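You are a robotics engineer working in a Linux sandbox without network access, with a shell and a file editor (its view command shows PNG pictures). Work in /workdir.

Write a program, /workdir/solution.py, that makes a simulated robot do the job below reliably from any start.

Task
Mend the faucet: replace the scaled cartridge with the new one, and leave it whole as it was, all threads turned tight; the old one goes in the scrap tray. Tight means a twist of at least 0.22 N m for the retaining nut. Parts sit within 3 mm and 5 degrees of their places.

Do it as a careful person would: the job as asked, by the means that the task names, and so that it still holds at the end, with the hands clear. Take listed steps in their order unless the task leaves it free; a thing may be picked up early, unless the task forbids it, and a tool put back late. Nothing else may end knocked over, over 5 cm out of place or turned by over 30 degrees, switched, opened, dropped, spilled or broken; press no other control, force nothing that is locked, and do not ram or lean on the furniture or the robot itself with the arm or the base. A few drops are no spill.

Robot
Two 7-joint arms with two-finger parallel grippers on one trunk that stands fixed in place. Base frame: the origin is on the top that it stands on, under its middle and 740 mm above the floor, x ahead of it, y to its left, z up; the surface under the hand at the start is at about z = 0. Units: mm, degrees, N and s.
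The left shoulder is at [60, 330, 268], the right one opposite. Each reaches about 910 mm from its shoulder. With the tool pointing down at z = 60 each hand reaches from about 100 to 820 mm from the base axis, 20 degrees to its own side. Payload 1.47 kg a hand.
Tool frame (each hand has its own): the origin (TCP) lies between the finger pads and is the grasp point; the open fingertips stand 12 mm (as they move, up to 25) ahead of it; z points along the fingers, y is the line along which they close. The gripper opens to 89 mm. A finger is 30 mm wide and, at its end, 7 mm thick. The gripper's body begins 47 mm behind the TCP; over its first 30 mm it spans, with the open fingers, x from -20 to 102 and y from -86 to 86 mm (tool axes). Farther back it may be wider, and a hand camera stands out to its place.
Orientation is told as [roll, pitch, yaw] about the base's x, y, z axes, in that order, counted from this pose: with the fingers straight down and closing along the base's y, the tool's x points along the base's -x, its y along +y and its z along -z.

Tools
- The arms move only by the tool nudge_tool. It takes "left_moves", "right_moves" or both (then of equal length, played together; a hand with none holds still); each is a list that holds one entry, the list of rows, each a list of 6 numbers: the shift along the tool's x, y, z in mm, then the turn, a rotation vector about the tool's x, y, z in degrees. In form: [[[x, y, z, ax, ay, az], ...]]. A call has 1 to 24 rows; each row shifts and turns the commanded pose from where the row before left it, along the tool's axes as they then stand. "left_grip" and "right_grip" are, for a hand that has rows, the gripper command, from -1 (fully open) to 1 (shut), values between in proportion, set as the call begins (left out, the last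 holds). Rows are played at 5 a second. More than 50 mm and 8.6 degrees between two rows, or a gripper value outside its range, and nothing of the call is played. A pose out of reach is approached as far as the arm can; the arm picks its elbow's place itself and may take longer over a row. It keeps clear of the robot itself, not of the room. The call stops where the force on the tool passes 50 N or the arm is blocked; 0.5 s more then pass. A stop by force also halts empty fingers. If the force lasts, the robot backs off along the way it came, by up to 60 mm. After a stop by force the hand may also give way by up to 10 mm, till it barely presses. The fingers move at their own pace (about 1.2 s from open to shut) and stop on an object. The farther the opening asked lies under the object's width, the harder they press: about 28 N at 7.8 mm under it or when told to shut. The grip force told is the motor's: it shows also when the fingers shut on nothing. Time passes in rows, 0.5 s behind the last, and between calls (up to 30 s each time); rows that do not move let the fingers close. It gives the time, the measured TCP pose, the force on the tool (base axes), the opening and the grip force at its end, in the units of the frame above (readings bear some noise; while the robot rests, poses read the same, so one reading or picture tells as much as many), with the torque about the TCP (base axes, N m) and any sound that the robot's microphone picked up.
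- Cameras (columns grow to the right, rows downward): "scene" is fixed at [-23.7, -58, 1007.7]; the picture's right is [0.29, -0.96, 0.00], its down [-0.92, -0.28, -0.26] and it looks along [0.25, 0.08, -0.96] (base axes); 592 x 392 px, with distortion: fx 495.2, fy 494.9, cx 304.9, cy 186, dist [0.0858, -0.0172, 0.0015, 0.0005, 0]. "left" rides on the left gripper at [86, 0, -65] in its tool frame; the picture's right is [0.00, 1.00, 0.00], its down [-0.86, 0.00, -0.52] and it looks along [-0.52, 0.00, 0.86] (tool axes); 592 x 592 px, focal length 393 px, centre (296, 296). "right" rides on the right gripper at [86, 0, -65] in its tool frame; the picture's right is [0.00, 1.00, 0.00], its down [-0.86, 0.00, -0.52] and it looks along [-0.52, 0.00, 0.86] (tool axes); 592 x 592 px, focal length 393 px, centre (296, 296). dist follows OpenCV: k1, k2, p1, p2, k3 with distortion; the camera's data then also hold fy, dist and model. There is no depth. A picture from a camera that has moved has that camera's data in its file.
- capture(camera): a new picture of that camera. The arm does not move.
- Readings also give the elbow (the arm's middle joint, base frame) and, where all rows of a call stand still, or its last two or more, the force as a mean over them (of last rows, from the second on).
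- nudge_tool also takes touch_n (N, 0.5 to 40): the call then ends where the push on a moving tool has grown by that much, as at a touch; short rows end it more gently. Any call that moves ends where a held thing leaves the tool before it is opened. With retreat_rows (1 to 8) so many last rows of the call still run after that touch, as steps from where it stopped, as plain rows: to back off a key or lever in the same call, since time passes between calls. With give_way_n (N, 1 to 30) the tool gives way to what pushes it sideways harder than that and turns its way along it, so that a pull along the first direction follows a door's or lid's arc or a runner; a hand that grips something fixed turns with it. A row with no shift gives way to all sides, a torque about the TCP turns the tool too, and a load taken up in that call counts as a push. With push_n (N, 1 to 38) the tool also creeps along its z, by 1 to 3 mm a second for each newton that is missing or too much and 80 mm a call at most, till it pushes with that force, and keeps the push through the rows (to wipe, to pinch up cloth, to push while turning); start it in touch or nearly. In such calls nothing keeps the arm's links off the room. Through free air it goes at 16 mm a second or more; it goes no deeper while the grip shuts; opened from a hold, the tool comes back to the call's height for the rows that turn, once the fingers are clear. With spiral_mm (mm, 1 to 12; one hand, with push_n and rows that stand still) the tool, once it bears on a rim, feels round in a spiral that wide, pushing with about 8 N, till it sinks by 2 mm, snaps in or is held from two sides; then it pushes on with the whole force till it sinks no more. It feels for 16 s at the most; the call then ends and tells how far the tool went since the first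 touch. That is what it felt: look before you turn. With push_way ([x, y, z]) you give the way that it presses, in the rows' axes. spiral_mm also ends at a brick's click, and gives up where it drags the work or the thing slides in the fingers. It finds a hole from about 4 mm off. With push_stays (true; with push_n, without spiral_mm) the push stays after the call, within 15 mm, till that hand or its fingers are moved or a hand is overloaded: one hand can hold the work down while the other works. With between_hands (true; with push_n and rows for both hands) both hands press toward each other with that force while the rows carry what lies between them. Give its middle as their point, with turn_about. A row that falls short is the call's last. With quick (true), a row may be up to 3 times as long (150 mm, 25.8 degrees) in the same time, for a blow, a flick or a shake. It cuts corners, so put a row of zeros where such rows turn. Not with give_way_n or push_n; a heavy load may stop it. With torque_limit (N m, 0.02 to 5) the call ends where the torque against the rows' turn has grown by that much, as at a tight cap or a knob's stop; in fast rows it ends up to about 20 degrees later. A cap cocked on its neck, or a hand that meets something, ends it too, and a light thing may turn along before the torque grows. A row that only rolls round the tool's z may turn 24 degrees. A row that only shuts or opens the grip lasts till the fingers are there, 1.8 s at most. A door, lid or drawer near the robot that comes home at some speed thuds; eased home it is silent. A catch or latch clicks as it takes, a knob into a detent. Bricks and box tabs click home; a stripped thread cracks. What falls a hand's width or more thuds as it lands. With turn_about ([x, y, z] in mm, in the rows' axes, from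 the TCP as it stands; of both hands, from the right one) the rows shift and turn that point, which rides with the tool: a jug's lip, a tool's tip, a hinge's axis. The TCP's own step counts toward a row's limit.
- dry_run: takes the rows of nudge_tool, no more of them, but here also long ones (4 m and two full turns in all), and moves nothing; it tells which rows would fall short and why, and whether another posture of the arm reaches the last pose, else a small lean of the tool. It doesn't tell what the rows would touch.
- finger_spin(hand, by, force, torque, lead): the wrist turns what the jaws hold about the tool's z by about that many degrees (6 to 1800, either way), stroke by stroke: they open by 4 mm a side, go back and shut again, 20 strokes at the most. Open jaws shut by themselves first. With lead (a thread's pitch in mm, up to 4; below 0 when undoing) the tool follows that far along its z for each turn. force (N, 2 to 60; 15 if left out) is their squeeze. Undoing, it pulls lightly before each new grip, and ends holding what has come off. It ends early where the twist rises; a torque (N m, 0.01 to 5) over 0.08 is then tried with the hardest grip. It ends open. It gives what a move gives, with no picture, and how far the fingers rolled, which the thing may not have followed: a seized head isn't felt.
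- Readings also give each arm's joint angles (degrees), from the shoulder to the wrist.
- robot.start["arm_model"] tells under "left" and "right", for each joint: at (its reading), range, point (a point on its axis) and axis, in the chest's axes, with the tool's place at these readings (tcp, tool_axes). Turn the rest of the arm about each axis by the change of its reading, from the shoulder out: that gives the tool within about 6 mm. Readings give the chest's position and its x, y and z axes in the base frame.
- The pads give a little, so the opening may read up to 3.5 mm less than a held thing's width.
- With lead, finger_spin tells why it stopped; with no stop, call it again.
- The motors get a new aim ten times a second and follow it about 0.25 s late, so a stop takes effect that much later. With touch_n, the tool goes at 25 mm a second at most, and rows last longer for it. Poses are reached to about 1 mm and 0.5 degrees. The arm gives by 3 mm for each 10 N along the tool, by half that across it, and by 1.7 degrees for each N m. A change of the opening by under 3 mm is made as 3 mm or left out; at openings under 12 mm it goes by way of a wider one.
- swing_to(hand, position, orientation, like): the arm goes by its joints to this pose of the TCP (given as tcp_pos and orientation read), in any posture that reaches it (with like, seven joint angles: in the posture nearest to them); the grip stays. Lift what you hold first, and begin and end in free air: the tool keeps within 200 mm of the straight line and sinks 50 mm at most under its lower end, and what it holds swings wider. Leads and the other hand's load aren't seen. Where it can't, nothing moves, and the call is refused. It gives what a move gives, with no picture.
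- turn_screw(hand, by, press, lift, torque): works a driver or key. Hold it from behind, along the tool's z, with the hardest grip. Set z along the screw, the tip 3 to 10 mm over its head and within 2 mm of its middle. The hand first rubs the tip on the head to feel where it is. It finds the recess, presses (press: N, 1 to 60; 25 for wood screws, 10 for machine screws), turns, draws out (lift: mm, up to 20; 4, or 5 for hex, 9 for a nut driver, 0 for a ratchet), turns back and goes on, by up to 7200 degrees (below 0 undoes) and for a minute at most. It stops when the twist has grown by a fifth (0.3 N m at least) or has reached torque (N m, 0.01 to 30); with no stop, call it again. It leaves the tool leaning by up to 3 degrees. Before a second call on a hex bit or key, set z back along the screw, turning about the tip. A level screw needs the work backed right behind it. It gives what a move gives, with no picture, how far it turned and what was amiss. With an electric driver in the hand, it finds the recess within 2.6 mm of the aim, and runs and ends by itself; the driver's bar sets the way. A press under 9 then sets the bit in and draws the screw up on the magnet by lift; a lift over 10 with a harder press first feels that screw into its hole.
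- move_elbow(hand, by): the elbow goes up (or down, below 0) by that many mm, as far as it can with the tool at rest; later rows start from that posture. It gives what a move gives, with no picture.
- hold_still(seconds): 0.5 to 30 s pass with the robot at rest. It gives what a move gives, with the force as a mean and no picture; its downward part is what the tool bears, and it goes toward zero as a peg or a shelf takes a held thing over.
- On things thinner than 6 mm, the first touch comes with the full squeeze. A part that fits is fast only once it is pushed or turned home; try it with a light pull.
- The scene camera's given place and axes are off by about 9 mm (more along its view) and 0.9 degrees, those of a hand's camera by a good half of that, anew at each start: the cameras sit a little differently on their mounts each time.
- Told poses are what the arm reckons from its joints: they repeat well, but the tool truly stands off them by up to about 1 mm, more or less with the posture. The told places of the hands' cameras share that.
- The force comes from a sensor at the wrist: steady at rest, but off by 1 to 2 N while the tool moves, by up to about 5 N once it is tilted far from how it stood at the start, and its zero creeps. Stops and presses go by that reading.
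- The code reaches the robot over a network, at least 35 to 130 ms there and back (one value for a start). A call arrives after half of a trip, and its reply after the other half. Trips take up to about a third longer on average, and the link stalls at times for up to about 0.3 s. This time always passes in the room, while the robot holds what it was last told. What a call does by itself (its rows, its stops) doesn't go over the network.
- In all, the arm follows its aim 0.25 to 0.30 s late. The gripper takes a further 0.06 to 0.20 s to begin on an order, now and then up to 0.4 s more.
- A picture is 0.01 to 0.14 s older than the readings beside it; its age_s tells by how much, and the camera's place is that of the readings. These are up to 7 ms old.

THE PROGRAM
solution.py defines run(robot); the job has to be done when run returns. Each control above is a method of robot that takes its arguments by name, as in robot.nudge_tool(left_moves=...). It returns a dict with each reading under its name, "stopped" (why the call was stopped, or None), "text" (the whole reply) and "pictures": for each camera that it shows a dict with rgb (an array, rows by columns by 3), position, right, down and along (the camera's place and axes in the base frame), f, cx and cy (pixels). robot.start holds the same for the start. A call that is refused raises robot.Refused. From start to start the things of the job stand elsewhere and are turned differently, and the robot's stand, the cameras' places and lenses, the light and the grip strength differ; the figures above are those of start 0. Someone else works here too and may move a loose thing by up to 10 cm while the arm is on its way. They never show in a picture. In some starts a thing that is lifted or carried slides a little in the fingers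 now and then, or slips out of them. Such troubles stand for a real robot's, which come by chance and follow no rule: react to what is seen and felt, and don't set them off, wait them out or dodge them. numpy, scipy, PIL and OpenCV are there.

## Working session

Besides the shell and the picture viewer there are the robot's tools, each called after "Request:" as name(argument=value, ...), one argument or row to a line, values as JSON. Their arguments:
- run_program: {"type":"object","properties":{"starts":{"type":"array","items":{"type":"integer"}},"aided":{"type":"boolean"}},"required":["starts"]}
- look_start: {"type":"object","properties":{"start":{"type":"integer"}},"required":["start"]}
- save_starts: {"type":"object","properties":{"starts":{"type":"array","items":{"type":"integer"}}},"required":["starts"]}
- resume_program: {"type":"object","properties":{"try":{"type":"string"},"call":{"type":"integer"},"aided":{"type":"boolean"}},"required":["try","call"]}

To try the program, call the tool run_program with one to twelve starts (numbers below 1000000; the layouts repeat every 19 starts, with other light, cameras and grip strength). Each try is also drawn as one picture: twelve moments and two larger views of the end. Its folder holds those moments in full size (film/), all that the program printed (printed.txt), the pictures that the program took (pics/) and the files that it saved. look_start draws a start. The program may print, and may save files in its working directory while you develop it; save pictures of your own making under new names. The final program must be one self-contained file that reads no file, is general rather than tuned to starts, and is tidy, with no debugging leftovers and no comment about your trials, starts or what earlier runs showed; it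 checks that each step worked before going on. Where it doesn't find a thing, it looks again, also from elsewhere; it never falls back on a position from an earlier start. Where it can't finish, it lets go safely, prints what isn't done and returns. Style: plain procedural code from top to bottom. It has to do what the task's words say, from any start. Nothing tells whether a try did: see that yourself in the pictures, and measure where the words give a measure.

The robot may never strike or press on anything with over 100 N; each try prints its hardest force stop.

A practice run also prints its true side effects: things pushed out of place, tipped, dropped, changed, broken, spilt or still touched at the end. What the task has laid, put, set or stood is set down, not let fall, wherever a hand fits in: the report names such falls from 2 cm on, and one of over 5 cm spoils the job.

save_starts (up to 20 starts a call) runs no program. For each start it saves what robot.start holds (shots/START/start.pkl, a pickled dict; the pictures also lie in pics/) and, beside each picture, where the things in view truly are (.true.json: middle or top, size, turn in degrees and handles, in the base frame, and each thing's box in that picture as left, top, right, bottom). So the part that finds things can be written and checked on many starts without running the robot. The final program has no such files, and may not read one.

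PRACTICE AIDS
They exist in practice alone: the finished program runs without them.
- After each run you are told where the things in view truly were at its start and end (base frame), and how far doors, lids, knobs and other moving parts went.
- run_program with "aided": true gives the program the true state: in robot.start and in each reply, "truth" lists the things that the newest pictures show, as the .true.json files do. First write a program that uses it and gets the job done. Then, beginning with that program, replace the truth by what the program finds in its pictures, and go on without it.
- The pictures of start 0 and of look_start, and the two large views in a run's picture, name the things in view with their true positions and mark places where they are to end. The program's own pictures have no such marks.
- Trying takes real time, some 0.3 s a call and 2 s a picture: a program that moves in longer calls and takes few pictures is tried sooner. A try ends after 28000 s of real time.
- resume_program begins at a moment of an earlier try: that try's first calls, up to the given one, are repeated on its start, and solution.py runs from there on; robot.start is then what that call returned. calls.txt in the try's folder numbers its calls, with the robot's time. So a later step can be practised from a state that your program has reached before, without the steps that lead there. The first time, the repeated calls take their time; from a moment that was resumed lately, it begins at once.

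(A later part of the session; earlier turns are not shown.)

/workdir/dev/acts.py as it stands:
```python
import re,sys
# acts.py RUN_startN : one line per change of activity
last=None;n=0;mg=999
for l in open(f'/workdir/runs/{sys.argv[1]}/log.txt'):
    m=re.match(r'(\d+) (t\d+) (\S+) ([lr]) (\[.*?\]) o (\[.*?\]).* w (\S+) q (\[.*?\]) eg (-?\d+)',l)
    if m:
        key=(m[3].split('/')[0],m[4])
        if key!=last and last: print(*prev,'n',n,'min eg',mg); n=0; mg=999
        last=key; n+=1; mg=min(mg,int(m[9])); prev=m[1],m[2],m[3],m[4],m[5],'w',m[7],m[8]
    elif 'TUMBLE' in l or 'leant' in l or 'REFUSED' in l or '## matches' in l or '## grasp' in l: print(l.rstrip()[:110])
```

```bash
cd /workdir; grep -n "set_jaws(.*, 0)" src/*.py; grep -n -B8 -A8 "left the tool" runs/044_start182/log.txt | cut -c1-200 | head -60; python3 dev/acts.py 043_start180 | tail -50 | cut -c1-140
```

```text
src/e_job.py:105:        set_jaws(hand, 0)
src/e_job.py:267:            set_jaws(taker, 0)
src/e_job.py:300:    set_jaws(hand, 0)
132-140 t225 take/lift/unscrew r [214.1, -138.6, 120.4] o [0.2, 0.1, 126.1] F [-1.1, 1.6, -4.0] Tz 0.0 w 31.9 q [6, -53, 48, 165, 42, 63, 71] eg 875 
133-141 t229 lift/unscrew/roll_by r [215.0, -138.0, 123.5] o [0.2, -0.1, -53.6] F [0.8, -0.2, -0.4] Tz 0.0 w 31.9 q [40, -39, 12, 168, 10, 50, -82] eg 879 
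134-142 t230 lift/unscrew/is_fast r [214.7, -138.2, 127.6] o [0.2, -0.1, -53.8] F [0.6, 0.0, -0.5] Tz 0.0 w 31.9 q [40, -40, 12, 168, 9, 51, -82] eg 881 
135-143 t231 unscrew/is_fast/upward_force r [214.6, -138.4, 127.3] o [0.1, -0.1, -53.8] F [0.6, -0.1, -0.8] Tz 0.0 w 31.9 q [40, -40, 12, 168, 9, 51, -82] eg 881 
136-144 t232 lift/unscrew/is_fast r [214.3, -138.8, 122.7] o [0.1, -0.1, -53.8] F [0.4, -0.2, 0.1] Tz 0.0 w 31.9 q [40, -39, 12, 168, 10, 50, -82] eg 879 
137-145 t233 take/lift r [214.6, -138.3, 131.2] o [0.1, -0.1, -53.8] F [0.4, -0.3, -0.6] Tz 0.0 w 31.9 q [40, -40, 12, 167, 9, 52, -82] eg 884 
138-146 t235 take/lift r [214.2, -138.6, 179.7] o [0.1, -0.1, -53.8] F [0.3, -0.5, -0.7] Tz 0.0 w 31.9 q [40, -45, 10, 161, 8, 63, -82] eg 906 
139-149 t244 set_aside/stand/travel r [172.0, -60.9, 109.7] o [0.2, -0.4, -124.2] F [0.5, -0.2, 0.4] Tz 0.01 w 0.0 q [28, -30, 41, 160, 27, 47, -9] eg 835 
140:   >> stopped in row 11 (right hand): the held thing left the tool; the commanded pose is now the measured one
141-150 t245  r [171.8, -60.9, 170.1] o [-0.2, -0.1, -124.3] F [0.4, -0.1, 0.6] Tz 0.0 w 44.4 q [30, -39, 35, 155, 25, 61, -9] eg 871 {'grip': -0.01}
142-153 t247 search/views_round/travel r [206.6, -1.4, 210.1] o [-0.1, -0.1, -120.2] F [0.7, -0.6, 0.3] Tz 0.0 w 88.8 q [23, -25, 38, 139, 17, 62, -9] eg 806 {'grip': -1.0}
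143-154    snap 13 views_round [('cartridge', [79.0, 70.0], 0.0, 79.0, 0), ('retaining nut', [181.0, -78.0], 18.0, -79.0, 0), ('dome cover', [350.0, -513.0], 0.0, -80.0, 0), ('faucet lever', [271.0, -
144-157 t251 search/views_round/travel r [230.3, -95.7, 209.8] o [-0.3, 0.0, 150.2] F [0.6, -0.2, 0.2] Tz 0.0 w 88.8 q [7, -47, 39, 150, 29, 72, 56] eg 862 {'grip': -1.0}
145-158    snap 14 views_round [('cartridge', [79.0, 70.0], 0.0, 79.0, 0), ('retaining nut', [181.0, -78.0], 18.0, -79.0, 0), ('dome cover', [350.0, -513.0], 0.0, -80.0, 0), ('faucet lever', [271.0, -
146-162 t257 search/views_round/travel r [259.6, -110.0, 209.6] o [-0.1, 0.1, -53.4] F [0.7, 0.2, 0.3] Tz 0.0 w 88.8 q [37, -34, 9, 150, 5, 63, -84] eg 853 {'grip': -1.0}
147-163 t260 search/views_round/travel r [106.1, -79.1, 210.0] o [0.0, 0.0, 15.0] F [0.5, 0.1, 0.4] Tz 0.0 w 88.8 q [65, -45, 12, 156, 9, 68, -124] eg 898 {'grip': -1.0}
148-164    snap 15 views_round [('cartridge', [79.0, 70.0], 0.0, 79.0, 0), ('retaining nut', [181.0, -78.0], 18.0, -79.0, 0), ('dome cover', [350.0, -513.0], 0.0, -80.0, 0), ('faucet lever', [271.0, -
--
434-458 t677 into_faucet/release/set_jaws r [215.6, -138.4, 118.9] o [0.0, -0.1, -144.3] F [0.3, -0.6, 0.1] Tz 0.0 w 66.7 q [0, -58, 54, 165, 48, 67, -22] eg 868 {'grip': -0.49}
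435-459 t678 into_faucet/release r [214.7, -138.5, 166.8] o [0.0, 0.0, -144.4] F [0.1, -0.5, -0.1] Tz -0.01 w 66.7 q [0, -62, 46, 160, 40, 76, -21] eg 879 
436-460 t679 is_home/press_top/set_jaws r [214.5, -139.1, 166.6] o [0.0, -0.1, -144.4] F [0.5, -0.5, -0.1] Tz 0.0 w 23.5 q [0, -62, 45, 160, 40, 76, -21] eg 879 {'grip': 0.48}
437-461 t680 is_home/press_top/settle r [215.0, -139.2, 140.2] o [0.0, -0.2, -144.4] F [0.5, -0.7, -0.5] Tz 0.0 w 23.5 q [0, -60, 50, 163, 44, 72, -22] eg 874 
438-462 t682 is_home/press_top/bear_down r [215.2, -138.2, 132.6] o [-0.1, 0.0, -144.3] F [-0.8, -0.2, 5.7] Tz 0.0 w 23.5 q [0, -59, 51, 164, 46, 70, -22] eg 873 {'push_n': 5}
439-463 t684 is_home/press_top/bear_down r [215.5, -136.4, 131.1] o [-0.2, 0.1, -144.2] F [-6.7, -4.2, 28.8] Tz 0.03 w 18.7 q [0, -59, 51, 164, 46, 69, -22] eg 872 {'push_n': 30}
440-   >> heard: snap
441-464 t686 into_faucet/is_home/press_top r [214.8, -138.8, 147.4] o [-0.2, 0.1, -144.2] F [0.4, -0.2, 0.1] Tz -0.01 w 17.5 q [0, -60, 48, 162, 43, 72, -21] eg 877 
442:   >> stopped in row 3 (right hand): the held thing left the tool; the commanded pose is now the measured one
443-465 t686 into_faucet/is_home/press_top r [215.0, -139.1, 161.3] o [-0.2, 0.1, -144.2] F [0.6, -0.6, 0.0] Tz 0.0 w 23.5 q [0, -61, 46, 161, 41, 75, -21] eg 879 
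444-468 t690 take/hover_over/travel r [290.1, -454.2, 77.1] o [0.1, -0.1, 140.1] F [0.4, -0.4, 0.0] Tz 0.0 w 62.4 q [-62, -31, 41, 167, 31, 41, -10] eg 664 {'grip': -0.41}
445-469    snap 27 sight [('cartridge', [214.0, -139.0], 46.0, -24.0, 0), ('dome cover', [214.0, -139.0], 88.0, -24.0, 0), ('faucet lever', [271.0, -432.0], 0.0, 135.0, 0)]
446-   ## sight True [('lever', [296.0, -455.4], 134, 0.0, 0)]   cpu 0.2
447-470 t692 take/grasp/settle r [296.9, -455.7, 65.2] o [0.1, -0.3, 134.4] F [0.5, -0.2, -0.1] Tz 0.0 w 62.4 q [-65, -26, 44, 167, 31, 37, -4] eg 664 
448-471 t694 grasp/ease_to/glide r [296.4, -455.8, 27.1] o [0.1, -0.2, 134.5] F [0.4, -0.5, 0.0] Tz 0.0 w 62.4 q [-69, -14, 49, 168, 28, 24, -1] eg 679 {'touch_n': 8}
449-472 t696 take/grasp/set_jaws r [296.2, -456.0, 27.0] o [0.0, -0.1, 134.5] F [0.2, -0.6, 0.7] Tz 0.01 w 41.5 q [-69, -14, 49, 168, 28, 23, -2] eg 679 {'grip': 1.0}
450-   ## grasp True [('lever', [296.0, -455.4], 134, 0.0, 0)]   cpu 0.0
--
457-480 t712 into_faucet/release/set_jaws r [214.2, -138.4, 135.1] o [0.0, 0.1, -24.4] F [0.7, -0.6, -0.2] Tz 0.0 w 62.4 q [21, -46, 31, 166, 26, 58, -125] eg 887 {'grip': -0.41}
458-481 t713 into_faucet/release r [215.8, -138.4, 183.9] o [0.1, 0.0, -24.4] F [0.4, -0.4, 0.0] Tz 0.0 w 62.4 q [21, -50, 27, 160, 22, 68, -124] eg 903 
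459-482 t715 is_home/press_top/set_jaws r [215.8, -138.6, 183.7] o [0.0, 0.0, -24.4] F [0.0, -0.2, -0.3] Tz -0.01 w 22.3 q [21, -50, 27, 160, 22, 68, -124] eg 903 {'grip': 0.48}
460-483 t716 is_home/press_top/settle r [215.0, -138.1, 166.2] o [0.0, 0.0, -24.3] F [0.1, 0.0, 0.3] Tz 0.01 w 22.3 q [22, -48, 28, 162, 23, 64, -124] eg 899 
461-484 t718 is_home/press_top/bear_down r [215.6, -138.2, 157.5] o [0.0, 0.0, -24.4] F [-1.6, -2.4, 5.1] Tz 0.01 w 22.8 q [22, -47, 28, 163, 23, 62, -124] eg 895 {'push_n': 5}
462-485 t721 is_home/press_top/bear_down r [217.1, -135.3, 154.7] o [0.1, -0.1, -24.2] F [-6.6, -7.0, 32.4] Tz 0.0 w 29.3 q [22, -46, 28, 163, 23, 61, -124] eg 892 {'push_n': 30}
463-   >> heard: snap
464-486 t721 into_faucet/is_home/press_top r [215.0, -139.2, 158.9] o [0.0, 0.0, -24.2] F [0.3, -0.2, 0.1] Tz 0.0 w 14.9 q [22, -48, 28, 163, 23, 63, -124] eg 897 
465:   >> stopped in row 2 (right hand): the held thing left the tool; the commanded pose is now the measured one
466-487 t722 into_faucet/is_home/press_top r [215.2, -138.8, 186.0] o [0.0, -0.1, -24.2] F [0.2, -0.3, 0.2] Tz 0.0 w 22.8 q [22, -50, 25, 160, 21, 68, -124] eg 904 
467-488 t724 into_faucet/is_home/set_jaws r [215.3, -138.8, 185.9] o [0.0, -0.1, -24.7] F [0.6, -0.2, 0.0] Tz 0.0 w 88.3 q [22, -50, 25, 160, 21, 68, -123] eg 903 {'grip': -1.0}
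468-489    snap 28 lever_error [('cartridge', [214.0, -139.0], 46.0, -24.0, 0), ('dome cover', [214.0, -139.0], 88.0, -24.0, 0), ('faucet lever', [245.0, -152.0], 107.0, -23.0, 0), ('scaled cartridge'
469-   ## lever_error 1.75    cpu 0.4
470-491 t727 let_go_safely/retire/travel r [260.5, -110.3, 450.0] o [0.2, -0.3, -72.4] F [0.3, -0.6, -0.3] Tz 0.0 w 88.3 q [0, -35, 27, 106, 16, 105, -80] eg 810 
471-492 t728 let_go_safely/retire r [260.3, -110.3, 449.6] o [0.1, -0.3, -72.3] F [0.2, -0.2, -0.2] Tz 0.0 w 88.3 q [0, -35, 27, 106, 16, 105, -80] eg 810 
472-493 t730 let_go_safely/retire r [311.1, -397.0, 600.2] o [0.0, 0.2, -135.0] F [0.4, -0.2, 0.2] Tz 0.0 w 88.3 q [-20, -15, 3, 64, 1, 130, -61] eg 740 
473-494 t731 let_go_safely/retire r [311.1, -396.3, 599.7] o [0.0, 0.1, -134.8] F [0.1, -0.1, 0.0] Tz 0.0 w 88.3 q [-14, -15, 0, 64, 0, 130, -59] eg 746 
356 t529 grasp/ease_to/glide r [332.4, -540.7, 25.8] w 66.8 [-51, 2, 13, 154, -1, 22, 2] n 1 min eg 726
   ## grasp True [('dome', [331.6, -540.8], 280, 0.0, 0)]   cpu 0.0
358 t532 take/lift r [331.9, -540.4, 45.7] w 46.8 [-50, -1, 13, 154, 0, 27, 1] n 2 min eg 723
366 t549 into_faucet/release r [284.3, -210.0, 162.1] w 65.6 [-3, -47, 31, 162, 25, 63, -8] n 7 min eg 815
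370 t556 is_home/press_top/bear_down r [286.1, -208.7, 130.9] w 19.6 [-3, -42, 33, 165, 27, 55, -8] n 4 min eg 823
372 t558 into_faucet/is_home/press_top r [285.2, -209.8, 160.9] w 23.2 [-3, -46, 30, 162, 24, 62, -8] n 2 min eg 833
377 t563 take/grasp/settle r [286.5, -467.5, 64.7] w 63.2 [-44, -22, 16, 169, 11, 32, 0] n 2 min eg 717
378 t565 grasp/ease_to/glide r [286.9, -467.8, 26.2] w 63.2 [-46, -11, 17, 170, 9, 21, 1] n 1 min eg 715
   ## grasp True [('lever', [287.0, -467.7], 141, 0.0, 0)]   cpu 0.0
380 t568 take/lift r [286.8, -467.1, 46.7] w 41.6 [-44, -17, 16, 169, 10, 27, 0] n 2 min eg 715
388 t584 into_faucet/release r [285.5, -209.7, 184.7] w 62.4 [24, -43, 3, 160, 2, 62, -129] n 7 min eg 861
392 t591 is_home/press_top/bear_down r [286.5, -207.6, 155.8] w 22.8 [24, -39, 3, 163, 2, 56, -129] n 4 min eg 869
395 t595 into_faucet/is_home/set_jaws r [285.2, -209.8, 186.1] w 88.8 [24, -43, 2, 159, 2, 63, -129] n 3 min eg 878
400 t598 take/grasp/settle r [284.5, -210.4, 171.6] w 62.8 [24, -42, 3, 161, 3, 60, -125] n 2 min eg 878
401 t601 grasp/ease_to/glide r [284.9, -210.2, 134.0] w 62.8 [24, -37, 3, 165, 3, 52, -125] n 1 min eg 860
   ## grasp True [('lever', [284.8, -209.9], 331, 107.0, 0)]   cpu 0.0
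404 t605 take/lift r [284.4, -210.2, 162.4] w 41.6 [24, -41, 3, 162, 2, 58, -125] n 3 min eg 860
412 t642 set_aside/stand/bear_down r [285.1, -465.4, 27.3] w 41.6 [-45, -12, 17, 170, 10, 21, 2] n 6 min eg 715
413 t643 stand/release/set_jaws r [285.1, -465.4, 27.3] w 62.4 [-45, -12, 17, 170, 10, 21, 2] n 1 min eg 715
414 t644 set_aside/stand/release r [284.7, -464.7, 76.8] w 62.4 [-43, -26, 15, 169, 11, 36, 1] n 1 min eg 720
   ## matches lever 3 [(0.63, [285, -466], 141, 0, 0)] cpu 22.4
426 t658 search/views_round/travel r [236.3, -512.7, 210.4] w 88.4 [-75, -49, 24, 155, 19, 71, 70] n 4 min eg 619
432 t686 take/grasp/settle r [284.0, -465.3, 65.6] w 62.4 [-47, -23, 20, 169, 15, 33, -2] n 2 min eg 711
433 t689 grasp/ease_to/glide r [284.8, -465.8, 27.1] w 62.4 [-49, -12, 21, 170, 13, 21, -1] n 1 min eg 711
   ## grasp True [('lever', [284.3, -466.1], 141, 0.0, 0)]   cpu 0.0
435 t692 take/lift r [284.1, -465.6, 47.5] w 41.6 [-48, -18, 20, 170, 14, 28, -2] n 2 min eg 711
437 t695 into_faucet/travel r [302.1, -392.2, 82.8] w 21.2 [-27, -31, 16, 171, 13, 39, -42] n 1 min eg 750
   ## matches lever 3 [(0.67, [311, -391], 177, 0, 0)] cpu 22.9
450 t710 search/views_round/travel r [320.0, -457.7, 210.0] w 88.8 [-59, -41, 29, 150, 20, 67, 30] n 4 min eg 668
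453 t736 choose_grip/retire/travel r [259.2, -109.6, 450.5] w 88.8 [-25, -46, 36, 104, 27, 112, 13] n 1 min eg 765
456 t742 hover_over/choose_grip/retire r [291.4, -448.8, 599.9] w 88.8 [-27, -15, 0, 64, 0, 130, 48] n 3 min eg 713
466 t755 take/drag r [296.8, -440.0, 99.3] w 2.0 [-18, -11, -7, 150, 0, 60, 4] n 6 min eg 722
   ## matches lever 3 [(0.57, [292, -424], 179, 0, 0)] cpu 23.6
478 t770 search/views_round/travel r [319.8, -375.8, 210.1] w 88.8 [11, -44, -18, 154, -13, 68, -57] n 4 min eg 731
484 t798 take/grasp/settle r [291.2, -424.1, 65.2] w 62.8 [-9, -26, -16, 172, -13, 34, -11] n 2 min eg 794
485 t801 grasp/ease_to/glide r [292.4, -424.3, 26.8] w 62.8 [-8, -14, -17, 172, -12, 21, -11] n 1 min eg 760
   ## grasp True [('lever', [291.9, -424.3], 178, 0.0, 0)]   cpu 0.0
487 t804 take/lift r [292.0, -424.1, 47.0] w 41.6 [-9, -21, -16, 172, -13, 28, -11] n 2 min eg 760
494 t835 set_aside/stand/bear_down r [285.3, -465.5, 26.9] w 41.6 [-15, -12, -19, 170, -11, 21, -3] n 5 min eg 753
495 t837 stand/release/set_jaws r [285.2, -465.6, 26.9] w 62.4 [-15, -12, -19, 170, -11, 21, -3] n 1 min eg 753
496 t838 set_aside/stand/release r [285.2, -465.2, 76.4] w 62.4 [-16, -25, -17, 168, -12, 36, -2] n 1 min eg 784
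   ## matches lever 3 [(0.57, [285, -466], 158, 0, 0)] cpu 23.9
508 t852 search/views_round/travel r [302.3, -398.9, 210.4] w 88.4 [14, -50, -25, 156, -20, 72, -70] n 4 min eg 755
514 t882 take/grasp/settle r [284.5, -466.6, 65.4] w 62.4 [-13, -23, -22, 169, -15, 33, 0] n 2 min eg 787
515 t884 grasp/ease_to/glide r [284.9, -466.3, 27.2] w 62.4 [-11, -12, -24, 170, -14, 21, 0] n 1 min eg 758
   ## grasp True [('lever', [284.6, -466.0], 159, 0.0, 0)]   cpu 0.0
517 t888 take/lift r [284.4, -466.5, 47.2] w 41.6 [-12, -18, -22, 170, -15, 27, 0] n 2 min eg 759
526 t905 into_faucet/release r [283.9, -210.2, 182.3] w 62.4 [52, -46, -22, 160, -17, 65, -111] n 8 min eg 885
531 t913 is_home/press_top/bear_down r [286.7, -207.7, 156.0] w 20.4 [52, -43, -24, 162, -18, 59, -111] n 5 min eg 892
534 t917 into_faucet/is_home/set_jaws r [285.0, -210.1, 185.8] w 88.8 [52, -46, -22, 159, -17, 65, -111] n 3 min eg 902
```

```bash
cd /workdir; awk '/^38[1-9] /,/^398 /' runs/043_start180/log.txt | cut -c1-330; for f in runs/04[34]*/log.txt; do grep -B1 "## lever_error" $f | sed -E "s/.*'faucet lever', (\[[^]]*\]), ([0-9.]+), (-?[0-9.]+).*/\3/; s/cpu.*//" | tr '\n' ' '; echo; done
```

```text
382 t574 into_faucet/travel r [292.4, -238.0, 169.0] o [-0.1, -0.1, -47.3] F [-0.1, -0.5, -1.6] Tz 0.01 w 41.6 q [16, -43, 5, 162, 3, 60, -114] eg 874 
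383 t576 into_faucet/travel r [284.8, -210.0, 161.5] o [-0.1, -0.1, -25.1] F [-0.4, -0.1, -1.1] Tz 0.01 w 41.6 q [23, -41, 4, 162, 3, 58, -129] eg 874 
384 t577 into_faucet/settle r [284.9, -210.2, 163.7] o [0.0, -0.2, -25.1] F [-0.4, -0.4, -1.3] Tz 0.01 w 41.6 q [23, -41, 4, 162, 3, 58, -129] eg 875 
385 t579 into_faucet/bear_down r [285.6, -210.1, 146.9] o [0.0, -0.3, -25.1] F [-1.5, -1.5, 5.6] Tz 0.01 w 41.6 q [23, -39, 4, 164, 3, 54, -129] eg 867 {'push_n': 6}
386 t582 into_faucet/bear_down r [285.6, -209.2, 134.6] o [0.1, -0.4, -25.1] F [-1.1, -0.5, 0.3] Tz 0.0 w 41.6 q [24, -38, 4, 166, 3, 51, -129] eg 861 {'push_n': 9, 'spiral_mm': 4}
   >> the right tool went since the first touch: [0.1, 0.5, -12.1]
   >> stopped in row 8 (right hand): it sank and bears again, or is held from two sides; the commanded pose is now the measured one
387 t583 into_faucet/release/set_jaws r [285.7, -209.2, 134.6] o [0.1, -0.4, -25.1] F [-0.5, -0.3, -0.4] Tz 0.01 w 62.4 q [24, -38, 4, 166, 3, 51, -129] eg 861 {'grip': -0.41}
388 t584 into_faucet/release r [285.5, -209.7, 184.7] o [0.2, -0.5, -25.1] F [-0.4, -0.1, -0.5] Tz 0.0 w 62.4 q [24, -43, 3, 160, 2, 62, -129] eg 884 
389 t586 is_home/press_top/set_jaws r [285.6, -209.7, 184.6] o [0.2, -0.4, -25.1] F [-0.4, -0.1, -0.5] Tz 0.0 w 22.4 q [24, -43, 3, 160, 2, 62, -129] eg 884 {'grip': 0.48}
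390 t586 is_home/press_top/settle r [285.0, -210.3, 166.9] o [0.1, 0.0, -25.1] F [-0.4, -0.5, -0.2] Tz 0.0 w 22.4 q [24, -41, 3, 162, 2, 59, -129] eg 876 
391 t589 is_home/press_top/bear_down r [285.1, -210.3, 157.3] o [0.1, 0.0, -25.1] F [-2.3, -1.4, 5.0] Tz 0.0 w 22.8 q [24, -40, 3, 163, 2, 57, -129] eg 873 {'push_n': 5}
392 t591 is_home/press_top/bear_down r [286.5, -207.6, 155.8] o [0.0, 0.1, -25.1] F [-12.8, -0.9, 30.6] Tz -0.05 w 22.8 q [24, -39, 3, 163, 2, 56, -129] eg 869 {'push_n': 30}
   >> heard: snap
393 t592 into_faucet/is_home/press_top r [284.6, -210.7, 170.6] o [0.0, 0.1, -25.0] F [-0.6, -0.1, -0.5] Tz 0.0 w 21.6 q [24, -42, 3, 161, 2, 60, -129] eg 878 
   >> stopped in row 3 (right hand): the held thing left the tool; the commanded pose is now the measured one
394 t593 into_faucet/is_home/press_top r [285.2, -209.8, 186.3] o [0.0, 0.1, -25.0] F [-0.3, -0.2, -0.1] Tz 0.01 w 21.6 q [24, -43, 2, 159, 2, 63, -129] eg 883 
395 t595 into_faucet/is_home/set_jaws r [285.2, -209.8, 186.1] o [0.0, 0.1, -25.0] F [-0.3, -0.4, -0.4] Tz 0.01 w 88.8 q [24, -43, 2, 159, 2, 63, -129] eg 883 {'grip': -1.0}
396    snap 21 lever_error [('cartridge', [284.0, -209.0], 46.0, -25.0, 0), ('dome cover', [285.0, -210.0], 88.0, -25.0, 0), ('faucet lever', [315.0, -225.0], 107.0, -28.0, 0), ('scaled cartridge', [388.0, -366.0], 4.0, -90.0, 0)]
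   ## lever_error -4.0    cpu 0.3
399 t598 take/hover_over/travel r [285.0, -209.7, 184.0] o [0.0, 0.2, -29.0] F [-0.4, -0.1, 0.1] Tz 0.01 w 62.8 q [24, -42, 3, 160, 3, 62, -125] eg 881 {'grip': -0.41}
   ## sight True [('lever', [284.8, -209.9], 331, 107.0, 0)]   cpu 0.0
400 t598 take/grasp/settle r [284.5, -210.4, 171.6] o [0.0, 0.2, -29.0] F [-0.2, -0.1, -0.3] Tz 0.03 w 62.8 q [24, -42, 3, 161, 3, 60, -125] eg 878 
401 t601 grasp/ease_to/glide r [284.9, -210.2, 134.0] o [0.0, 0.2, -29.0] F [-0.2, -0.1, -0.3] Tz 0.01 w 62.8 q [24, -37, 3, 165, 3, 52, -125] eg 860 {'touch_n': 8}
402 t602 take/grasp/set_jaws r [285.2, -209.7, 133.9] o [0.1, 0.1, -29.0] F [-0.2, 3.9, -0.2] Tz -0.01 w 41.6 q [24, -37, 3, 165, 3, 51, -125] eg 860 {'grip': 1.0}
   ## grasp True [('lever', [284.8, -209.9], 331, 107.0, 0)]   cpu 0.0
403 t604 take/lift r [284.9, -209.9, 141.7] o [0.1, 0.1, -28.9] F [0.8, 0.2, -2.2] Tz 0.0 w 41.6 q [24, -38, 3, 165, 3, 53, -125] eg 866 
   >> heard: pop
404 t605 take/lift r [284.4, -210.2, 162.4] o [0.1, 0.2, -28.9] F [-0.3, 0.1, -1.4] Tz 0.0 w 41.6 q [24, -41, 3, 162, 2, 58, -125] eg 876 
407 t631 set_aside/stand/travel r [290.2, -426.5, 88.1] o [0.1, 0.2, 169.3] F [-0.1, -0.3, -1.6] Tz 0.01 w 41.6 q [-33, -32, 13, 170, 11, 40, -19] eg 743 
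408 t633 set_aside/stand/travel r [285.0, -465.2, 73.7] o [0.1, 0.1, 139.7] F [-0.2, -0.1, -1.1] Tz 0.01 w 41.6 q [-44, -25, 16, 169, 11, 35, 1] eg 719 
409 t635 set_aside/stand/bear_down r [284.2, -464.9, 59.1] o [0.1, 0.0, 139.8] F [-0.2, -0.4, -1.1] Tz 0.01 w 41.6 q [-44, -21, 16, 170, 11, 31, 1] eg 718 {'push_n': 4}
410 t637 set_aside/stand/bear_down r [284.4, -464.7, 45.9] o [0.1, 0.0, 139.7] F [-0.2, -0.1, -1.6] Tz 0.01 w 41.6 q [-44, -18, 17, 170, 11, 27, 1] eg 717 {'push_n': 4}
411 t639 set_aside/stand/bear_down r [284.6, -464.8, 32.5] o [0.1, 0.1, 139.7] F [-0.1, -0.1, -1.4] Tz 0.01 w 41.6 q [-45, -14, 17, 170, 10, 23, 2] eg 716 {'push_n': 4}
412 t642 set_aside/stand/bear_down r [285.1, -465.4, 27.3] o [0.0, 0.1, 139.7] F [-1.5, 0.9, 4.1] Tz 0.01 w 41.6 q [-45, -12, 17, 170, 10, 21, 2] eg 715 {'push_n': 4}
413 t643 stand/release/set_jaws r [285.1, -465.4, 27.3] o [0.1, 0.1, 139.7] F [-0.4, 0.1, -0.3] Tz 0.0 w 62.4 q [-45, -12, 17, 170, 10, 21, 2] eg 715 {'grip': -0.41}
414 t644 set_aside/stand/release r [284.7, -464.7, 76.8] o [0.0, 0.2, 139.8] F [-0.5, -0.3, -0.5] Tz 0.0 w 62.4 q [-43, -26, 15, 169, 11, 36, 1] eg 720 
417 t647 search/views_round/travel r [332.4, -513.2, 210.7] o [0.2, -0.1, 135.1] F [-0.4, -0.1, -0.4] Tz 0.01 w 88.4 q [-47, -27, 12, 145, 6, 61, 5] eg 718 {'grip': -1.0}
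418    snap 22 views_round [('cartridge', [284.0, -209.0], 46.0, -25.0, 0), ('dome cover', [285.0, -210.0], 88.0, -25.0, 0), ('faucet lever', [259.0, -444.0], 0.0, 141.0, 0), ('scaled cartridge', [388.0, -366.0], 4.0, -90.0, 0)]
421 t651 search/views_round/travel r [332.6, -416.6, 210.7] o [0.2, 0.1, -135.2] F [-0.4, -0.5, -0.4] Tz 0.01 w 88.4 q [-23, -37, 5, 152, 3, 64, -65] eg 778 {'grip': -1.0}
422    snap 23 views_round [('cartridge', [284.0, -209.0], 46.0, -25.0, 0), ('dome cover', [285.0, -210.0], 88.0, -25.0, 0), ('faucet lever', [259.0, -444.0], 0.0, 141.0, 0), ('scaled cartridge', [388.0, -366.0], 4.0, -90.0, 0)]
425 t657 search/views_round/travel r [244.3, -504.9, 210.6] o [0.0, -0.1, 59.3] F [-0.3, -0.2, -0.4] Tz 0.0 w 88.4 q [-71, -48, 23, 155, 18, 71, 59] eg 632 {'grip': -1.0}
426 t658 search/views_round/travel r [236.3, -512.7, 210.4] o [0.0, -0.2, 44.9] F [-0.5, -0.1, -0.3] Tz 0.01 w 88.4 q [-75, -49, 24, 155, 19, 71, 70] eg 619 {'grip': -1.0}
427    snap 24 views_round [('cartridge', [284.0, -209.0], 46.0, -25.0, 0), ('dome cover', [285.0, -210.0], 88.0, -25.0, 0), ('faucet lever', [259.0, -444.0], 0.0, 141.0, 0), ('scaled cartridge', [388.0, -366.0], 4.0, -90.0, 0)]
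   ## matches lever 3 [(0.63, [285, -466], 141, 0, 0)] cpu 22.4
   ## search True [('lever', [284.8, -465.8], 142, 0.0, 0)]   cpu 23.1
430 t685 take/hover_over/travel r [284.8, -465.9, 77.3] o [-0.3, 0.0, 141.6] F [-0.5, -0.4, -0.2] Tz 0.02 w 62.4 q [-47, -26, 19, 168, 14, 37, -3] eg 711 {'grip': -0.41}
431    snap 25 sight [('cartridge', [284.0, -209.0], 46.0, -25.0, 0), ('dome cover', [285.0, -210.0], 88.0, -25.0, 0), ('faucet lever', [259.0, -444.0], 0.0, 141.0, 0)]
   ## sight True [('lever', [284.3, -466.1], 141, 0.0, 0)]   cpu 0.1
432 t686 take/grasp/settle r [284.0, -465.3, 65.6] o [-0.3, 0.0, 141.1] F [-0.3, -0.4, 0.0] Tz 0.01 w 62.4 q [-47, -23, 20, 169, 15, 33, -2] eg 711 
433 t689 grasp/ease_to/glide r [284.8, -465.8, 27.1] o [-0.3, 0.0, 141.0] F [-0.3, -0.2, 0.0] Tz 0.02 w 62.4 q [-49, -12, 21, 170, 13, 21, -1] eg 711 {'touch_n': 8}
434 t691 take/grasp/set_jaws r [284.8, -465.7, 27.3] o [-0.3, 0.0, 141.0] F [-0.3, -0.2, 0.1] Tz 0.02 w 41.6 q [-49, -12, 21, 170, 13, 21, -1] eg 711 {'grip': 1.0}
   ## grasp True [('lever', [284.3, -466.1], 141, 0.0, 0)]   cpu 0.0
435 t692 take/lift r [284.1, -465.6, 47.5] o [-0.3, 0.0, 141.0] F [-0.1, -0.4, -1.4] Tz 0.02 w 41.6 q [-48, -18, 20, 170, 14, 28, -2] eg 711 
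437 t695 into_faucet/travel r [302.1, -392.2, 82.8] o [0.3, 0.0, -161.3] F [-0.1, -0.1, 0.0] Tz 0.02 w 21.2 q [-27, -31, 16, 171, 13, 39, -42] eg 750 
   >> stopped in row 9 (right hand): the held thing left the tool; the commanded pose is now the measured one
438 t696  r [301.7, -392.0, 142.4] o [-0.1, 0.1, -161.2] F [-0.3, -0.3, 0.1] Tz 0.02 w 45.2 q [-27, -41, 13, 165, 11, 55, -42] eg 769 {'grip': -0.01}
441 t699 search/views_round/travel r [368.1, -374.9, 210.3] o [0.0, 0.1, -164.7] F [-0.3, -0.1, 0.0] Tz 0.01 w 88.8 q [-27, -32, 17, 148, 10, 63, -32] eg 752 {'grip': -1.0}
442    snap 26 views_round [('cartridge', [284.0, -209.0], 46.0, -25.0, 0), ('dome cover', [285.0, -210.0], 88.0, -25.0, 0), ('faucet lever', [278.0, -389.0], 0.0, 178.0, 0), ('scaled cartridge', [388.0, -366.0], 4.0, -90.0, 0)]
445 t703 search/views_round/travel r [284.2, -326.9, 209.8] o [-0.3, -0.1, -74.9] F [-0.2, -0.2, -0.1] Tz 0.02 w 88.8 q [-1, -52, 2, 160, 1, 72, -105] eg 870 {'grip': -1.0}
446    snap 27 views_round [('cartridge', [284.0, -209.0], 46.0, -25.0, 0), ('dome cover', [285.0, -210.0], 88.0, -25.0, 0), ('faucet lever', [278.0, -389.0], 0.0, 178.0, 0), ('scaled cartridge', [388.0, -366.0], 4.0, -90.0, 0)]
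449 t709 search/views_round/travel r [316.5, -447.4, 209.3] o [-0.2, -0.2, 119.2] F [-0.6, 0.1, 0.1] Tz 0.01 w 88.8 q [-54, -41, 26, 152, 18, 67, 19] eg 684 {'grip': -1.0}
450 t710 search/views_round/travel r [320.0, -457.7, 210.0] o [-0.1, -0.2, 105.1] F [-0.3, -0.2, -0.4] Tz 0.01 w 88.8 q [-59, -41, 29, 150, 20, 67, 30] eg 668 {'grip': -1.0}
451    snap 28 views_round [('cartridge', [284.0, -209.0], 46.0, -25.0, 0), ('retaining nut', [285.0, -210.0], 80.0, 68.0, 0), ('dome cover', [285.0, -210.0], 88.0, -25.0, 0), ('faucet lever', [278.0, -389.0], 0.0, 178.0, 0), ('scaled cartridge', [388.0, -366.0], 4.0, -90.0, 0)]
   ## matches lever 3 [(0.67, [311, -391], 177, 0, 0)] cpu 22.9
   ## search True [('lever', [311.2, -391.0], 178, 0.0, 0)]   cpu 23.6
453 t736 choose_grip/retire/travel r [259.2, -109.6, 450.5] o [0.0, 0.1, 179.0] F [-0.1, -0.2, -0.1] Tz 0.01 w 88.8 q [-25, -46, 36, 104, 27, 112, 13] eg 765 
454 t737 hover_over/choose_grip/retire r [259.3, -110.0, 450.3] o [-0.1, 0.1, 178.9] F [-0.2, -0.3, -0.2] Tz 0.01 w 88.8 q [-25, -46, 36, 105, 27, 112, 13] eg 765 
455 t740 hover_over/choose_grip/retire r [290.5, -449.7, 599.5] o [-0.1, -0.3, 103.8] F [-0.4, 0.2, -0.1] Tz 0.0 w 88.8 q [-54, -16, 16, 64, 6, 131, 41] eg 713 
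456 t742 hover_over/choose_grip/retire r [291.4, -448.8, 599.9] o [-0.1, 0.0, 104.0] F [-0.4, 0.0, -0.1] Tz 0.02 w 88.8 q [-27, -15, 0, 64, 0, 130, 48] eg 740 
459 t746 take/hover_over/travel r [320.3, -397.7, 107.4] o [-0.1, -20.1, 147.8] F [-0.1, 0.0, 0.1] Tz 0.01 w 2.4 q [-14, -11, -3, 149, 4, 62, 11] eg 739 {'grip': 0.95}
460    snap 29 sight [('cartridge', [284.0, -209.0], 46.0, -25.0, 0), ('dome cover', [285.0, -210.0], 88.0, -25.0, 0), ('faucet lever', [278.0, -389.0], 0.0, 178.0, 0), ('scaled cartridge', [388.0, -366.0], 4.0, -90.0, 0)]
   ## sight True [('lever', [310.9, -390.7], 179, 0.0, 0)]   cpu 0.2
461 t748 take/drag r [306.9, -388.9, 60.3] o [-0.1, -20.1, 148.8] F [-0.4, 0.1, 0.1] Tz 0.01 w 2.4 q [-13, -7, -3, 154, 5, 52, 9] eg 726 
463 t750 take/drag/bear_down r [307.5, -388.4, 52.0] o [0.1, -20.0, 149.2] F [0.3, 0.3, 3.1] Tz 0.0 w 0.0 q [-13, -5, -3, 155, 5, 50, 9] eg 722 {'push_n': 4}
464 t753 take/drag r [282.0, -431.9, 52.3] o [0.2, -20.0, 149.2] F [0.3, 2.6, 4.3] Tz 0.04 w 0.0 q [-18, -7, -7, 156, 0, 50, 4] eg 730 {'push_n': 4}
465 t754 take/drag r [289.3, -437.3, 78.8] o [-0.3, -20.1, 149.2] F [-0.1, 0.0, -0.1] Tz 0.0 w 2.0 q [-18, -10, -8, 153, 0, 56, 4] eg 739 
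   >> stopped in row 2 (right hand): the held thing left the tool; the commanded pose is now the measured one
466 t755 take/drag r [296.8, -440.0, 99.3] o [-0.3, -20.1, 149.3] F [-0.3, 0.1, -0.1] Tz 0.0 w 2.0 q [-18, -11, -7, 150, 0, 60, 4] eg 742 
469 t758 search/views_round/travel r [344.3, -468.4, 210.3] o [0.0, 0.0, 150.2] F [-0.4, -0.1, 0.0] Tz 0.02 w 88.8 q [-19, -29, -6, 147, -3, 62, 6] eg 781 {'grip': -1.0}
470    snap 30 views_round [('cartridge', [284.0, -209.0], 46.0, -25.0, 0), ('dome cover', [285.0, -210.0], 88.0, -25.0, 0), ('faucet lever', [259.0, -423.0], 0.0, 178.0, 0), ('scaled cartridge', [388.0, -366.0], 4.0, -90.0, 0)]
473 t763 search/views_round/travel r [251.8, -492.8, 210.0] o [0.0, -0.1, 60.0] F [0.2, -0.1, 0.0] Tz 0.02 w 88.8 q [-44, -45, 3, 156, 2, 68, 77] eg 731 {'grip': -1.0}
474    snap 31 views_round [('cartridge', [284.0, -209.0], 46.0, -25.0, 0), ('retaining nut', [285.0, -210.0], 80.0, 68.0, 0), ('dome cover', [285.0, -210.0], 88.0, -25.0, 0), ('faucet lever', [259.0, -423.0], 0.0, 178.0, 0), ('scaled cartridge', [388.0, -366.0], 4.0, -90.0, 0)]
477 t769 search/views_round/travel r [314.6, -385.2, 210.4] o [0.0, -0.2, -134.2] F [-0.2, -0.6, 0.0] Tz 0.02 w 88.8 q [6, -44, -16, 155, -12, 68, -46] eg 874 {'grip': -1.0}
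478 t770 search/views_round/travel r [319.8, -375.8, 210.1] o [0.0, -0.1, -119.9] F [-0.3, -0.2, -0.1] Tz 0.02 w 88.8 q [11, -44, -18, 154, -13, 68, -57] eg 881 {'grip': -1.0}
479    snap 32 views_round [('cartridge', [284.0, -209.0], 46.0, -25.0, 0), ('dome cover', [285.0, -210.0], 88.0, -25.0, 0), ('faucet lever', [259.0, -423.0], 0.0, 178.0, 0), ('scaled cartridge', [388.0, -366.0], 4.0, -90.0, 0)]
   ## matches lever 3 [(0.57, [292, -424], 179, 0, 0)] cpu 23.6
   ## search True [('lever', [292.1, -423.9], 179, 0.0, 0)]   cpu 24.3
482 t797 take/hover_over/travel r [292.0, -424.1, 77.6] o [0.2, 0.0, 179.2] F [-0.3, 0.0, -0.2] Tz 0.02 w 62.8 q [-9, -29, -16, 171, -13, 37, -12] eg 802 {'grip': -0.41}
483    snap 33 sight [('cartridge', [284.0, -209.0], 46.0, -25.0, 0), ('dome cover', [285.0, -210.0], 88.0, -25.0, 0), ('faucet lever', [259.0, -423.0], 0.0, 178.0, 0), ('scaled cartridge', [388.0, -366.0], 4.0, -90.0, 0)]
   ## sight True [('lever', [291.9, -424.3], 178, 0.0, 0)]   cpu 0.2
484 t798 take/grasp/settle r [291.2, -424.1, 65.2] o [0.2, 0.0, 178.1] F [-0.2, -0.3, -0.1] Tz 0.01 w 62.8 q [-9, -26, -16, 172, -13, 34, -11] eg 794 
485 t801 grasp/ease_to/glide r [292.4, -424.3, 26.8] o [0.2, 0.0, 178.1] F [-0.5, -0.1, 0.4] Tz 0.02 w 62.8 q [-8, -14, -17, 172, -12, 21, -11] eg 760 {'touch_n': 8}
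486 t803 take/grasp/set_jaws r [292.3, -424.2, 26.9] o [0.3, 0.0, 178.1] F [-0.4, -0.2, 0.5] Tz 0.02 w 41.6 q [-8, -14, -17, 172, -12, 21, -11] eg 760 {'grip': 1.0}
   ## grasp True [('lever', [291.9, -424.3], 178, 0.0, 0)]   cpu 0.0
487 t804 take/lift r [292.0, -424.1, 47.0] o [0.2, 0.1, 178.1] F [-0.4, -0.3, -1.1] Tz 0.01 w 41.6 q [-9, -21, -16, 172, -13, 28, -11] eg 779 
490 t826 set_aside/stand/travel r [284.8, -465.2, 74.0] o [0.1, -0.2, 160.1] F [0.0, 0.2, -1.2] Tz 0.03 w 41.6 q [-16, -25, -17, 169, -12, 36, -2] eg 784 
491 t829 set_aside/stand/bear_down r [285.1, -465.4, 60.2] o [0.1, -0.2, 160.1] F [-0.3, -0.3, -1.5] Tz 0.02 w 41.6 q [-16, -21, -17, 169, -12, 31, -2] eg 776 {'push_n': 4}
492 t831 set_aside/stand/bear_down r [284.8, -465.2, 47.0] o [0.1, -0.2, 160.1] F [0.0, -0.1, -1.3] Tz 0.02 w 41.6 q [-16, -18, -18, 170, -12, 28, -2] eg 768 {'push_n': 4}
493 t833 set_aside/stand/bear_down r [284.8, -465.2, 33.6] o [0.1, -0.2, 160.1] F [-0.1, 0.1, -1.3] Tz 0.03 w 41.6 q [-15, -14, -18, 170, -11, 23, -3] eg 759 {'push_n': 4}
494 t835 set_aside/stand/bear_down r [285.3, -465.5, 26.9] o [0.2, -0.3, 160.1] F [-1.9, 0.6, 3.5] Tz -0.01 w 41.6 q [-15, -12, -19, 170, -11, 21, -3] eg 753 {'push_n': 4}
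495 t837 stand/release/set_jaws r [285.2, -465.6, 26.9] o [0.2, -0.2, 160.1] F [-0.4, -0.3, 0.0] Tz 0.02 w 62.4 q [-15, -12, -19, 170, -11, 21, -3] eg 753 {'grip': -0.41}
496 t838 set_aside/stand/release r [285.2, -465.2, 76.4] o [0.2, -0.1, 160.1] F [0.1, -0.2, -0.2] Tz 0.02 w 62.4 q [-16, -25, -17, 168, -12, 36, -2] eg 784 
499 t841 search/views_round/travel r [350.8, -481.9, 210.6] o [-0.1, 0.1, 165.1] F [-0.1, 0.1, -0.3] Tz 0.02 w 88.4 q [-11, -27, -14, 145, -7, 61, -6] eg 793 {'grip': -1.0}
500    snap 34 views_round [('cartridge', [284.0, -209.0], 46.0, -25.0, 0), ('dome cover', [285.0, -210.0], 88.0, -25.0, 0), ('faucet lever', [254.0, -454.0], 0.0, 159.0, 0), ('scaled cartridge', [388.0, -366.0], 4.0, -90.0, 0)]
503 t845 search/views_round/travel r [267.8, -530.3, 210.3] o [-0.1, 0.0, 75.4] F [0.0, -0.1, -0.3] Tz 0.02 w 88.4 q [-37, -36, -5, 151, -3, 64, 64] eg 755 {'grip': -1.0}
504    snap 35 views_round [('cartridge', [284.0, -209.0], 46.0, -25.0, 0), ('retaining nut', [285.0, -210.0], 80.0, 68.0, 0), ('dome cover', [285.0, -210.0], 88.0, -25.0, 0), ('faucet lever', [254.0, -454.0], 0.0, 159.0, 0), ('scaled cartridge', [388.0, -366.0], 4.0, -90.0, 0)]
507 t851 search/views_round/travel r [299.7, -410.1, 210.6] o [0.3, -0.1, -119.2] F [0.0, 0.3, -0.2] Tz 0.02 w 88.4 q [10, -49, -24, 156, -19, 71, -60] eg 903 {'grip': -1.0}
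508 t852 search/views_round/travel r [302.3, -398.9, 210.4] o [-0.1, -0.2, -105.1] F [-0.1, 0.0, 0.1] Tz 0.02 w 88.4 q [14, -50, -25, 156, -20, 72, -70] eg 911 {'grip': -1.0}
509    snap 36 views_round [('cartridge', [284.0, -209.0], 46.0, -25.0, 0), ('dome cover', [285.0, -210.0], 88.0, -25.0, 0), ('faucet lever', [254.0, -454.0], 0.0, 159.0, 0), ('scaled cartridge', [388.0, -366.0], 4.0, -90.0, 0)]
   ## matches lever 3 [(0.57, [285, -466], 158, 0, 0)] cpu 23.9
   ## search True [('lever', [284.8, -465.8], 158, 0.0, 0)]   cpu 24.6
512 t881 take/hover_over/travel r [284.9, -466.6, 77.4] o [0.0, 0.2, 158.2] F [0.2, -0.3, 0.3] Tz 0.02 w 62.4 q [-13, -26, -21, 169, -15, 37, 1] eg 794 {'grip': -0.41}
513    snap 37 sight [('cartridge', [284.0, -209.0], 46.0, -25.0, 0), ('dome cover', [285.0, -210.0], 88.0, -25.0, 0), ('faucet lever', [254.0, -454.0], 0.0, 159.0, 0)]
   ## sight True [('lever', [284.6, -466.0], 159, 0.0, 0)]   cpu 0.2
514 t882 take/grasp/settle r [284.5, -466.6, 65.4] o [0.1, 0.1, 158.8] F [-0.2, -0.1, 0.4] Tz 0.02 w 62.4 q [-13, -23, -22, 169, -15, 33, 0] eg 787 
515 t884 grasp/ease_to/glide r [284.9, -466.3, 27.2] o [0.1, 0.2, 158.8] F [-0.1, 0.2, 0.2] Tz 0.02 w 62.4 q [-11, -12, -24, 170, -14, 21, 0] eg 758 {'touch_n': 8}
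516 t886 take/grasp/set_jaws r [284.8, -466.3, 27.0] o [0.1, 0.2, 158.8] F [-0.1, 0.3, 0.3] Tz 0.01 w 41.6 q [-11, -12, -24, 170, -14, 21, 0] eg 759 {'grip': 1.0}
   ## grasp True [('lever', [284.6, -466.0], 159, 0.0, 0)]   cpu 0.0
517 t888 take/lift r [284.4, -466.5, 47.2] o [0.1, 0.2, 158.7] F [-0.2, -0.3, -1.6] Tz 0.02 w 41.6 q [-12, -18, -22, 170, -15, 27, 0] eg 775 
519 t894 into_faucet/travel r [284.7, -221.2, 169.0] o [-0.1, 0.0, -32.2] F [-0.2, -0.1, -1.3] Tz 0.02 w 41.6 q [49, -46, -22, 162, -18, 63, -105] eg 907 
520 t895 into_faucet/travel r [284.2, -210.4, 163.2] o [0.0, 0.1, -24.9] F [-0.2, -0.2, -1.3] Tz 0.02 w 41.6 q [52, -44, -24, 162, -19, 61, -110] eg 899 
521 t896 into_faucet/settle r [284.2, -210.3, 162.8] o [-0.1, 0.1, -24.9] F [-0.3, 0.0, -1.2] Tz 0.02 w 41.6 q [52, -44, -24, 162, -19, 61, -110] eg 899 
522 t898 into_faucet/bear_down r [284.8, -210.3, 142.6] o [0.0, 0.1, -25.0] F [0.4, -0.3, -1.0] Tz 0.03 w 41.6 q [52, -42, -25, 164, -20, 56, -110] eg 889 {'push_n': 6}
523 t900 into_faucet/bear_down r [285.3, -209.8, 135.0] o [0.2, 0.0, -25.0] F [0.4, 0.5, 4.1] Tz 0.02 w 41.6 q [51, -41, -25, 165, -20, 54, -110] eg 885 {'push_n': 6}
524 t902 into_faucet/bear_down r [285.3, -209.5, 135.0] o [0.2, 0.0, -25.0] F [-0.3, 1.1, 6.1] Tz 0.02 w 41.6 q [51, -41, -25, 165, -20, 54, -110] eg 885 {'push_n': 6}
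525 t904 into_faucet/release/set_jaws r [285.1, -209.7, 135.0] o [0.2, 0.0, -25.0] F [0.0, -0.1, 0.2] Tz 0.02 w 62.4 q [51, -41, -25, 165, -20, 54, -110] eg 885 {'grip': -0.41}
526 t905 into_faucet/release r [283.9, -210.2, 182.3] o [0.2, -0.1, -25.0] F [-0.1, 0.0, -0.4] Tz 0.0 w 62.4 q [52, -46, -22, 160, -17, 65, -111] eg 906 
527 t906 is_home/press_top/set_jaws r [284.0, -210.1, 182.3] o [0.2, 0.0, -25.0] F [-0.2, 0.1, -0.2] Tz 0.0 w 22.4 q [52, -46, -22, 160, -17, 65, -111] eg 906 {'grip': 0.48}
528 t907 is_home/press_top/settle r [283.7, -210.4, 165.4] o [0.0, 0.1, -25.0] F [-0.4, -0.4, -0.2] Tz 0.02 w 22.4 q [52, -44, -23, 162, -18, 61, -111] eg 900 
529 t908 is_home/press_top/settle r [285.0, -210.1, 165.2] o [0.0, 0.1, -25.0] F [-0.2, -0.3, -0.3] Tz 0.02 w 22.4 q [52, -44, -23, 161, -18, 61, -111] eg 899 
530 t910 is_home/press_top/bear_down r [285.5, -209.4, 157.4] o [0.1, 0.0, -25.0] F [0.1, -1.0, 4.6] Tz 0.02 w 22.4 q [52, -43, -24, 162, -19, 59, -111] eg 895 {'push_n': 5}
531 t913 is_home/press_top/bear_down r [286.7, -207.7, 156.0] o [0.1, 0.2, -25.1] F [-12.7, -1.3, 31.1] Tz -0.01 w 20.4 q [52, -43, -24, 162, -18, 59, -111] eg 892 {'push_n': 30}
   >> heard: snap
532 t914 into_faucet/is_home/press_top r [284.9, -209.9, 170.7] o [0.1, -0.2, -24.6] F [0.0, 0.0, 0.1] Tz 0.03 w 23.2 q [52, -45, -23, 161, -18, 62, -111] eg 902 
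   >> stopped in row 3 (right hand): the held thing left the tool; the commanded pose is now the measured one
533 t915 into_faucet/is_home/press_top r [285.0, -210.1, 185.9] o [0.1, 0.3, -25.1] F [-0.1, 0.1, 0.1] Tz 0.01 w 23.2 q [52, -46, -22, 159, -17, 65, -111] eg 905 
534 t917 into_faucet/is_home/set_jaws r [285.0, -210.1, 185.8] o [0.0, 0.3, -25.1] F [-0.2, 0.0, 0.1] Tz 0.01 w 88.8 q [52, -46, -22, 159, -17, 65, -111] eg 905 {'grip': -1.0}
535    snap 38 lever_error [('cartridge', [284.0, -209.0], 46.0, -25.0, 0), ('dome cover', [285.0, -210.0], 88.0, -25.0, 0), ('faucet lever', [315.0, -224.0], 107.0, -26.0, 0), ('scaled cartridge', [388.0, -366.0], 4.0, -90.0, 0)]
   ## lever_error 0.0    cpu 0.4
537 t920 let_go_safely/retire/travel r [259.8, -110.0, 449.9] o [0.0, -0.2, -71.9] F [-0.1, 0.1, 0.1] Tz 0.02 w 88.8 q [46, -29, 0, 107, 0, 102, -60] eg 829 
538 t921 let_go_safely/retire r [259.7, -110.1, 449.7] o [0.0, -0.2, -72.4] F [0.0, 0.0, 0.1] Tz 0.02 w 88.8 q [46, -29, 0, 107, 0, 102, -60] eg 829 
539 t924 let_go_safely/retire r [291.5, -449.1, 599.6] o [-0.2, -0.1, -147.3] F [0.0, 0.7, -0.5] Tz 0.02 w 88.8 q [22, -18, -28, 63, -11, 132, -45] eg 786 
540 t925 let_go_safely/retire r [290.8, -448.9, 599.6] o [0.1, -0.1, -147.2] F [-0.2, 0.1, 0.2] Tz 0.02 w 88.8 q [-28, -15, 0, 64, 0, 130, -60] eg 738 
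-71.0    ## lever_error -0.75     
-70.0    ## lever_error 0.25     
-114.0    ## lever_error 1.75     
-25.0    ## lever_error -0.5     
-70.0    ## lever_error -0.75     
-71.0    ## lever_error -0.5     
-25.0    ## lever_error -0.75     
-25.0    ## lever_error -1.0     
-25.0    ## lever_error 0.25     
-28.0    ## lever_error -4.0     -- -26.0    ## lever_error 0.0     
-25.0    ## lever_error 2.0     
-23.0    ## lever_error 1.75     
-71.0    ## lever_error -0.25     

-25.0    ## lever_error -0.25     
-25.0    ## lever_error 0.75     
-70.0    ## lever_error 0.0     
-25.0    ## lever_error -2.25     
-70.0    ## lever_error -1.0     
```

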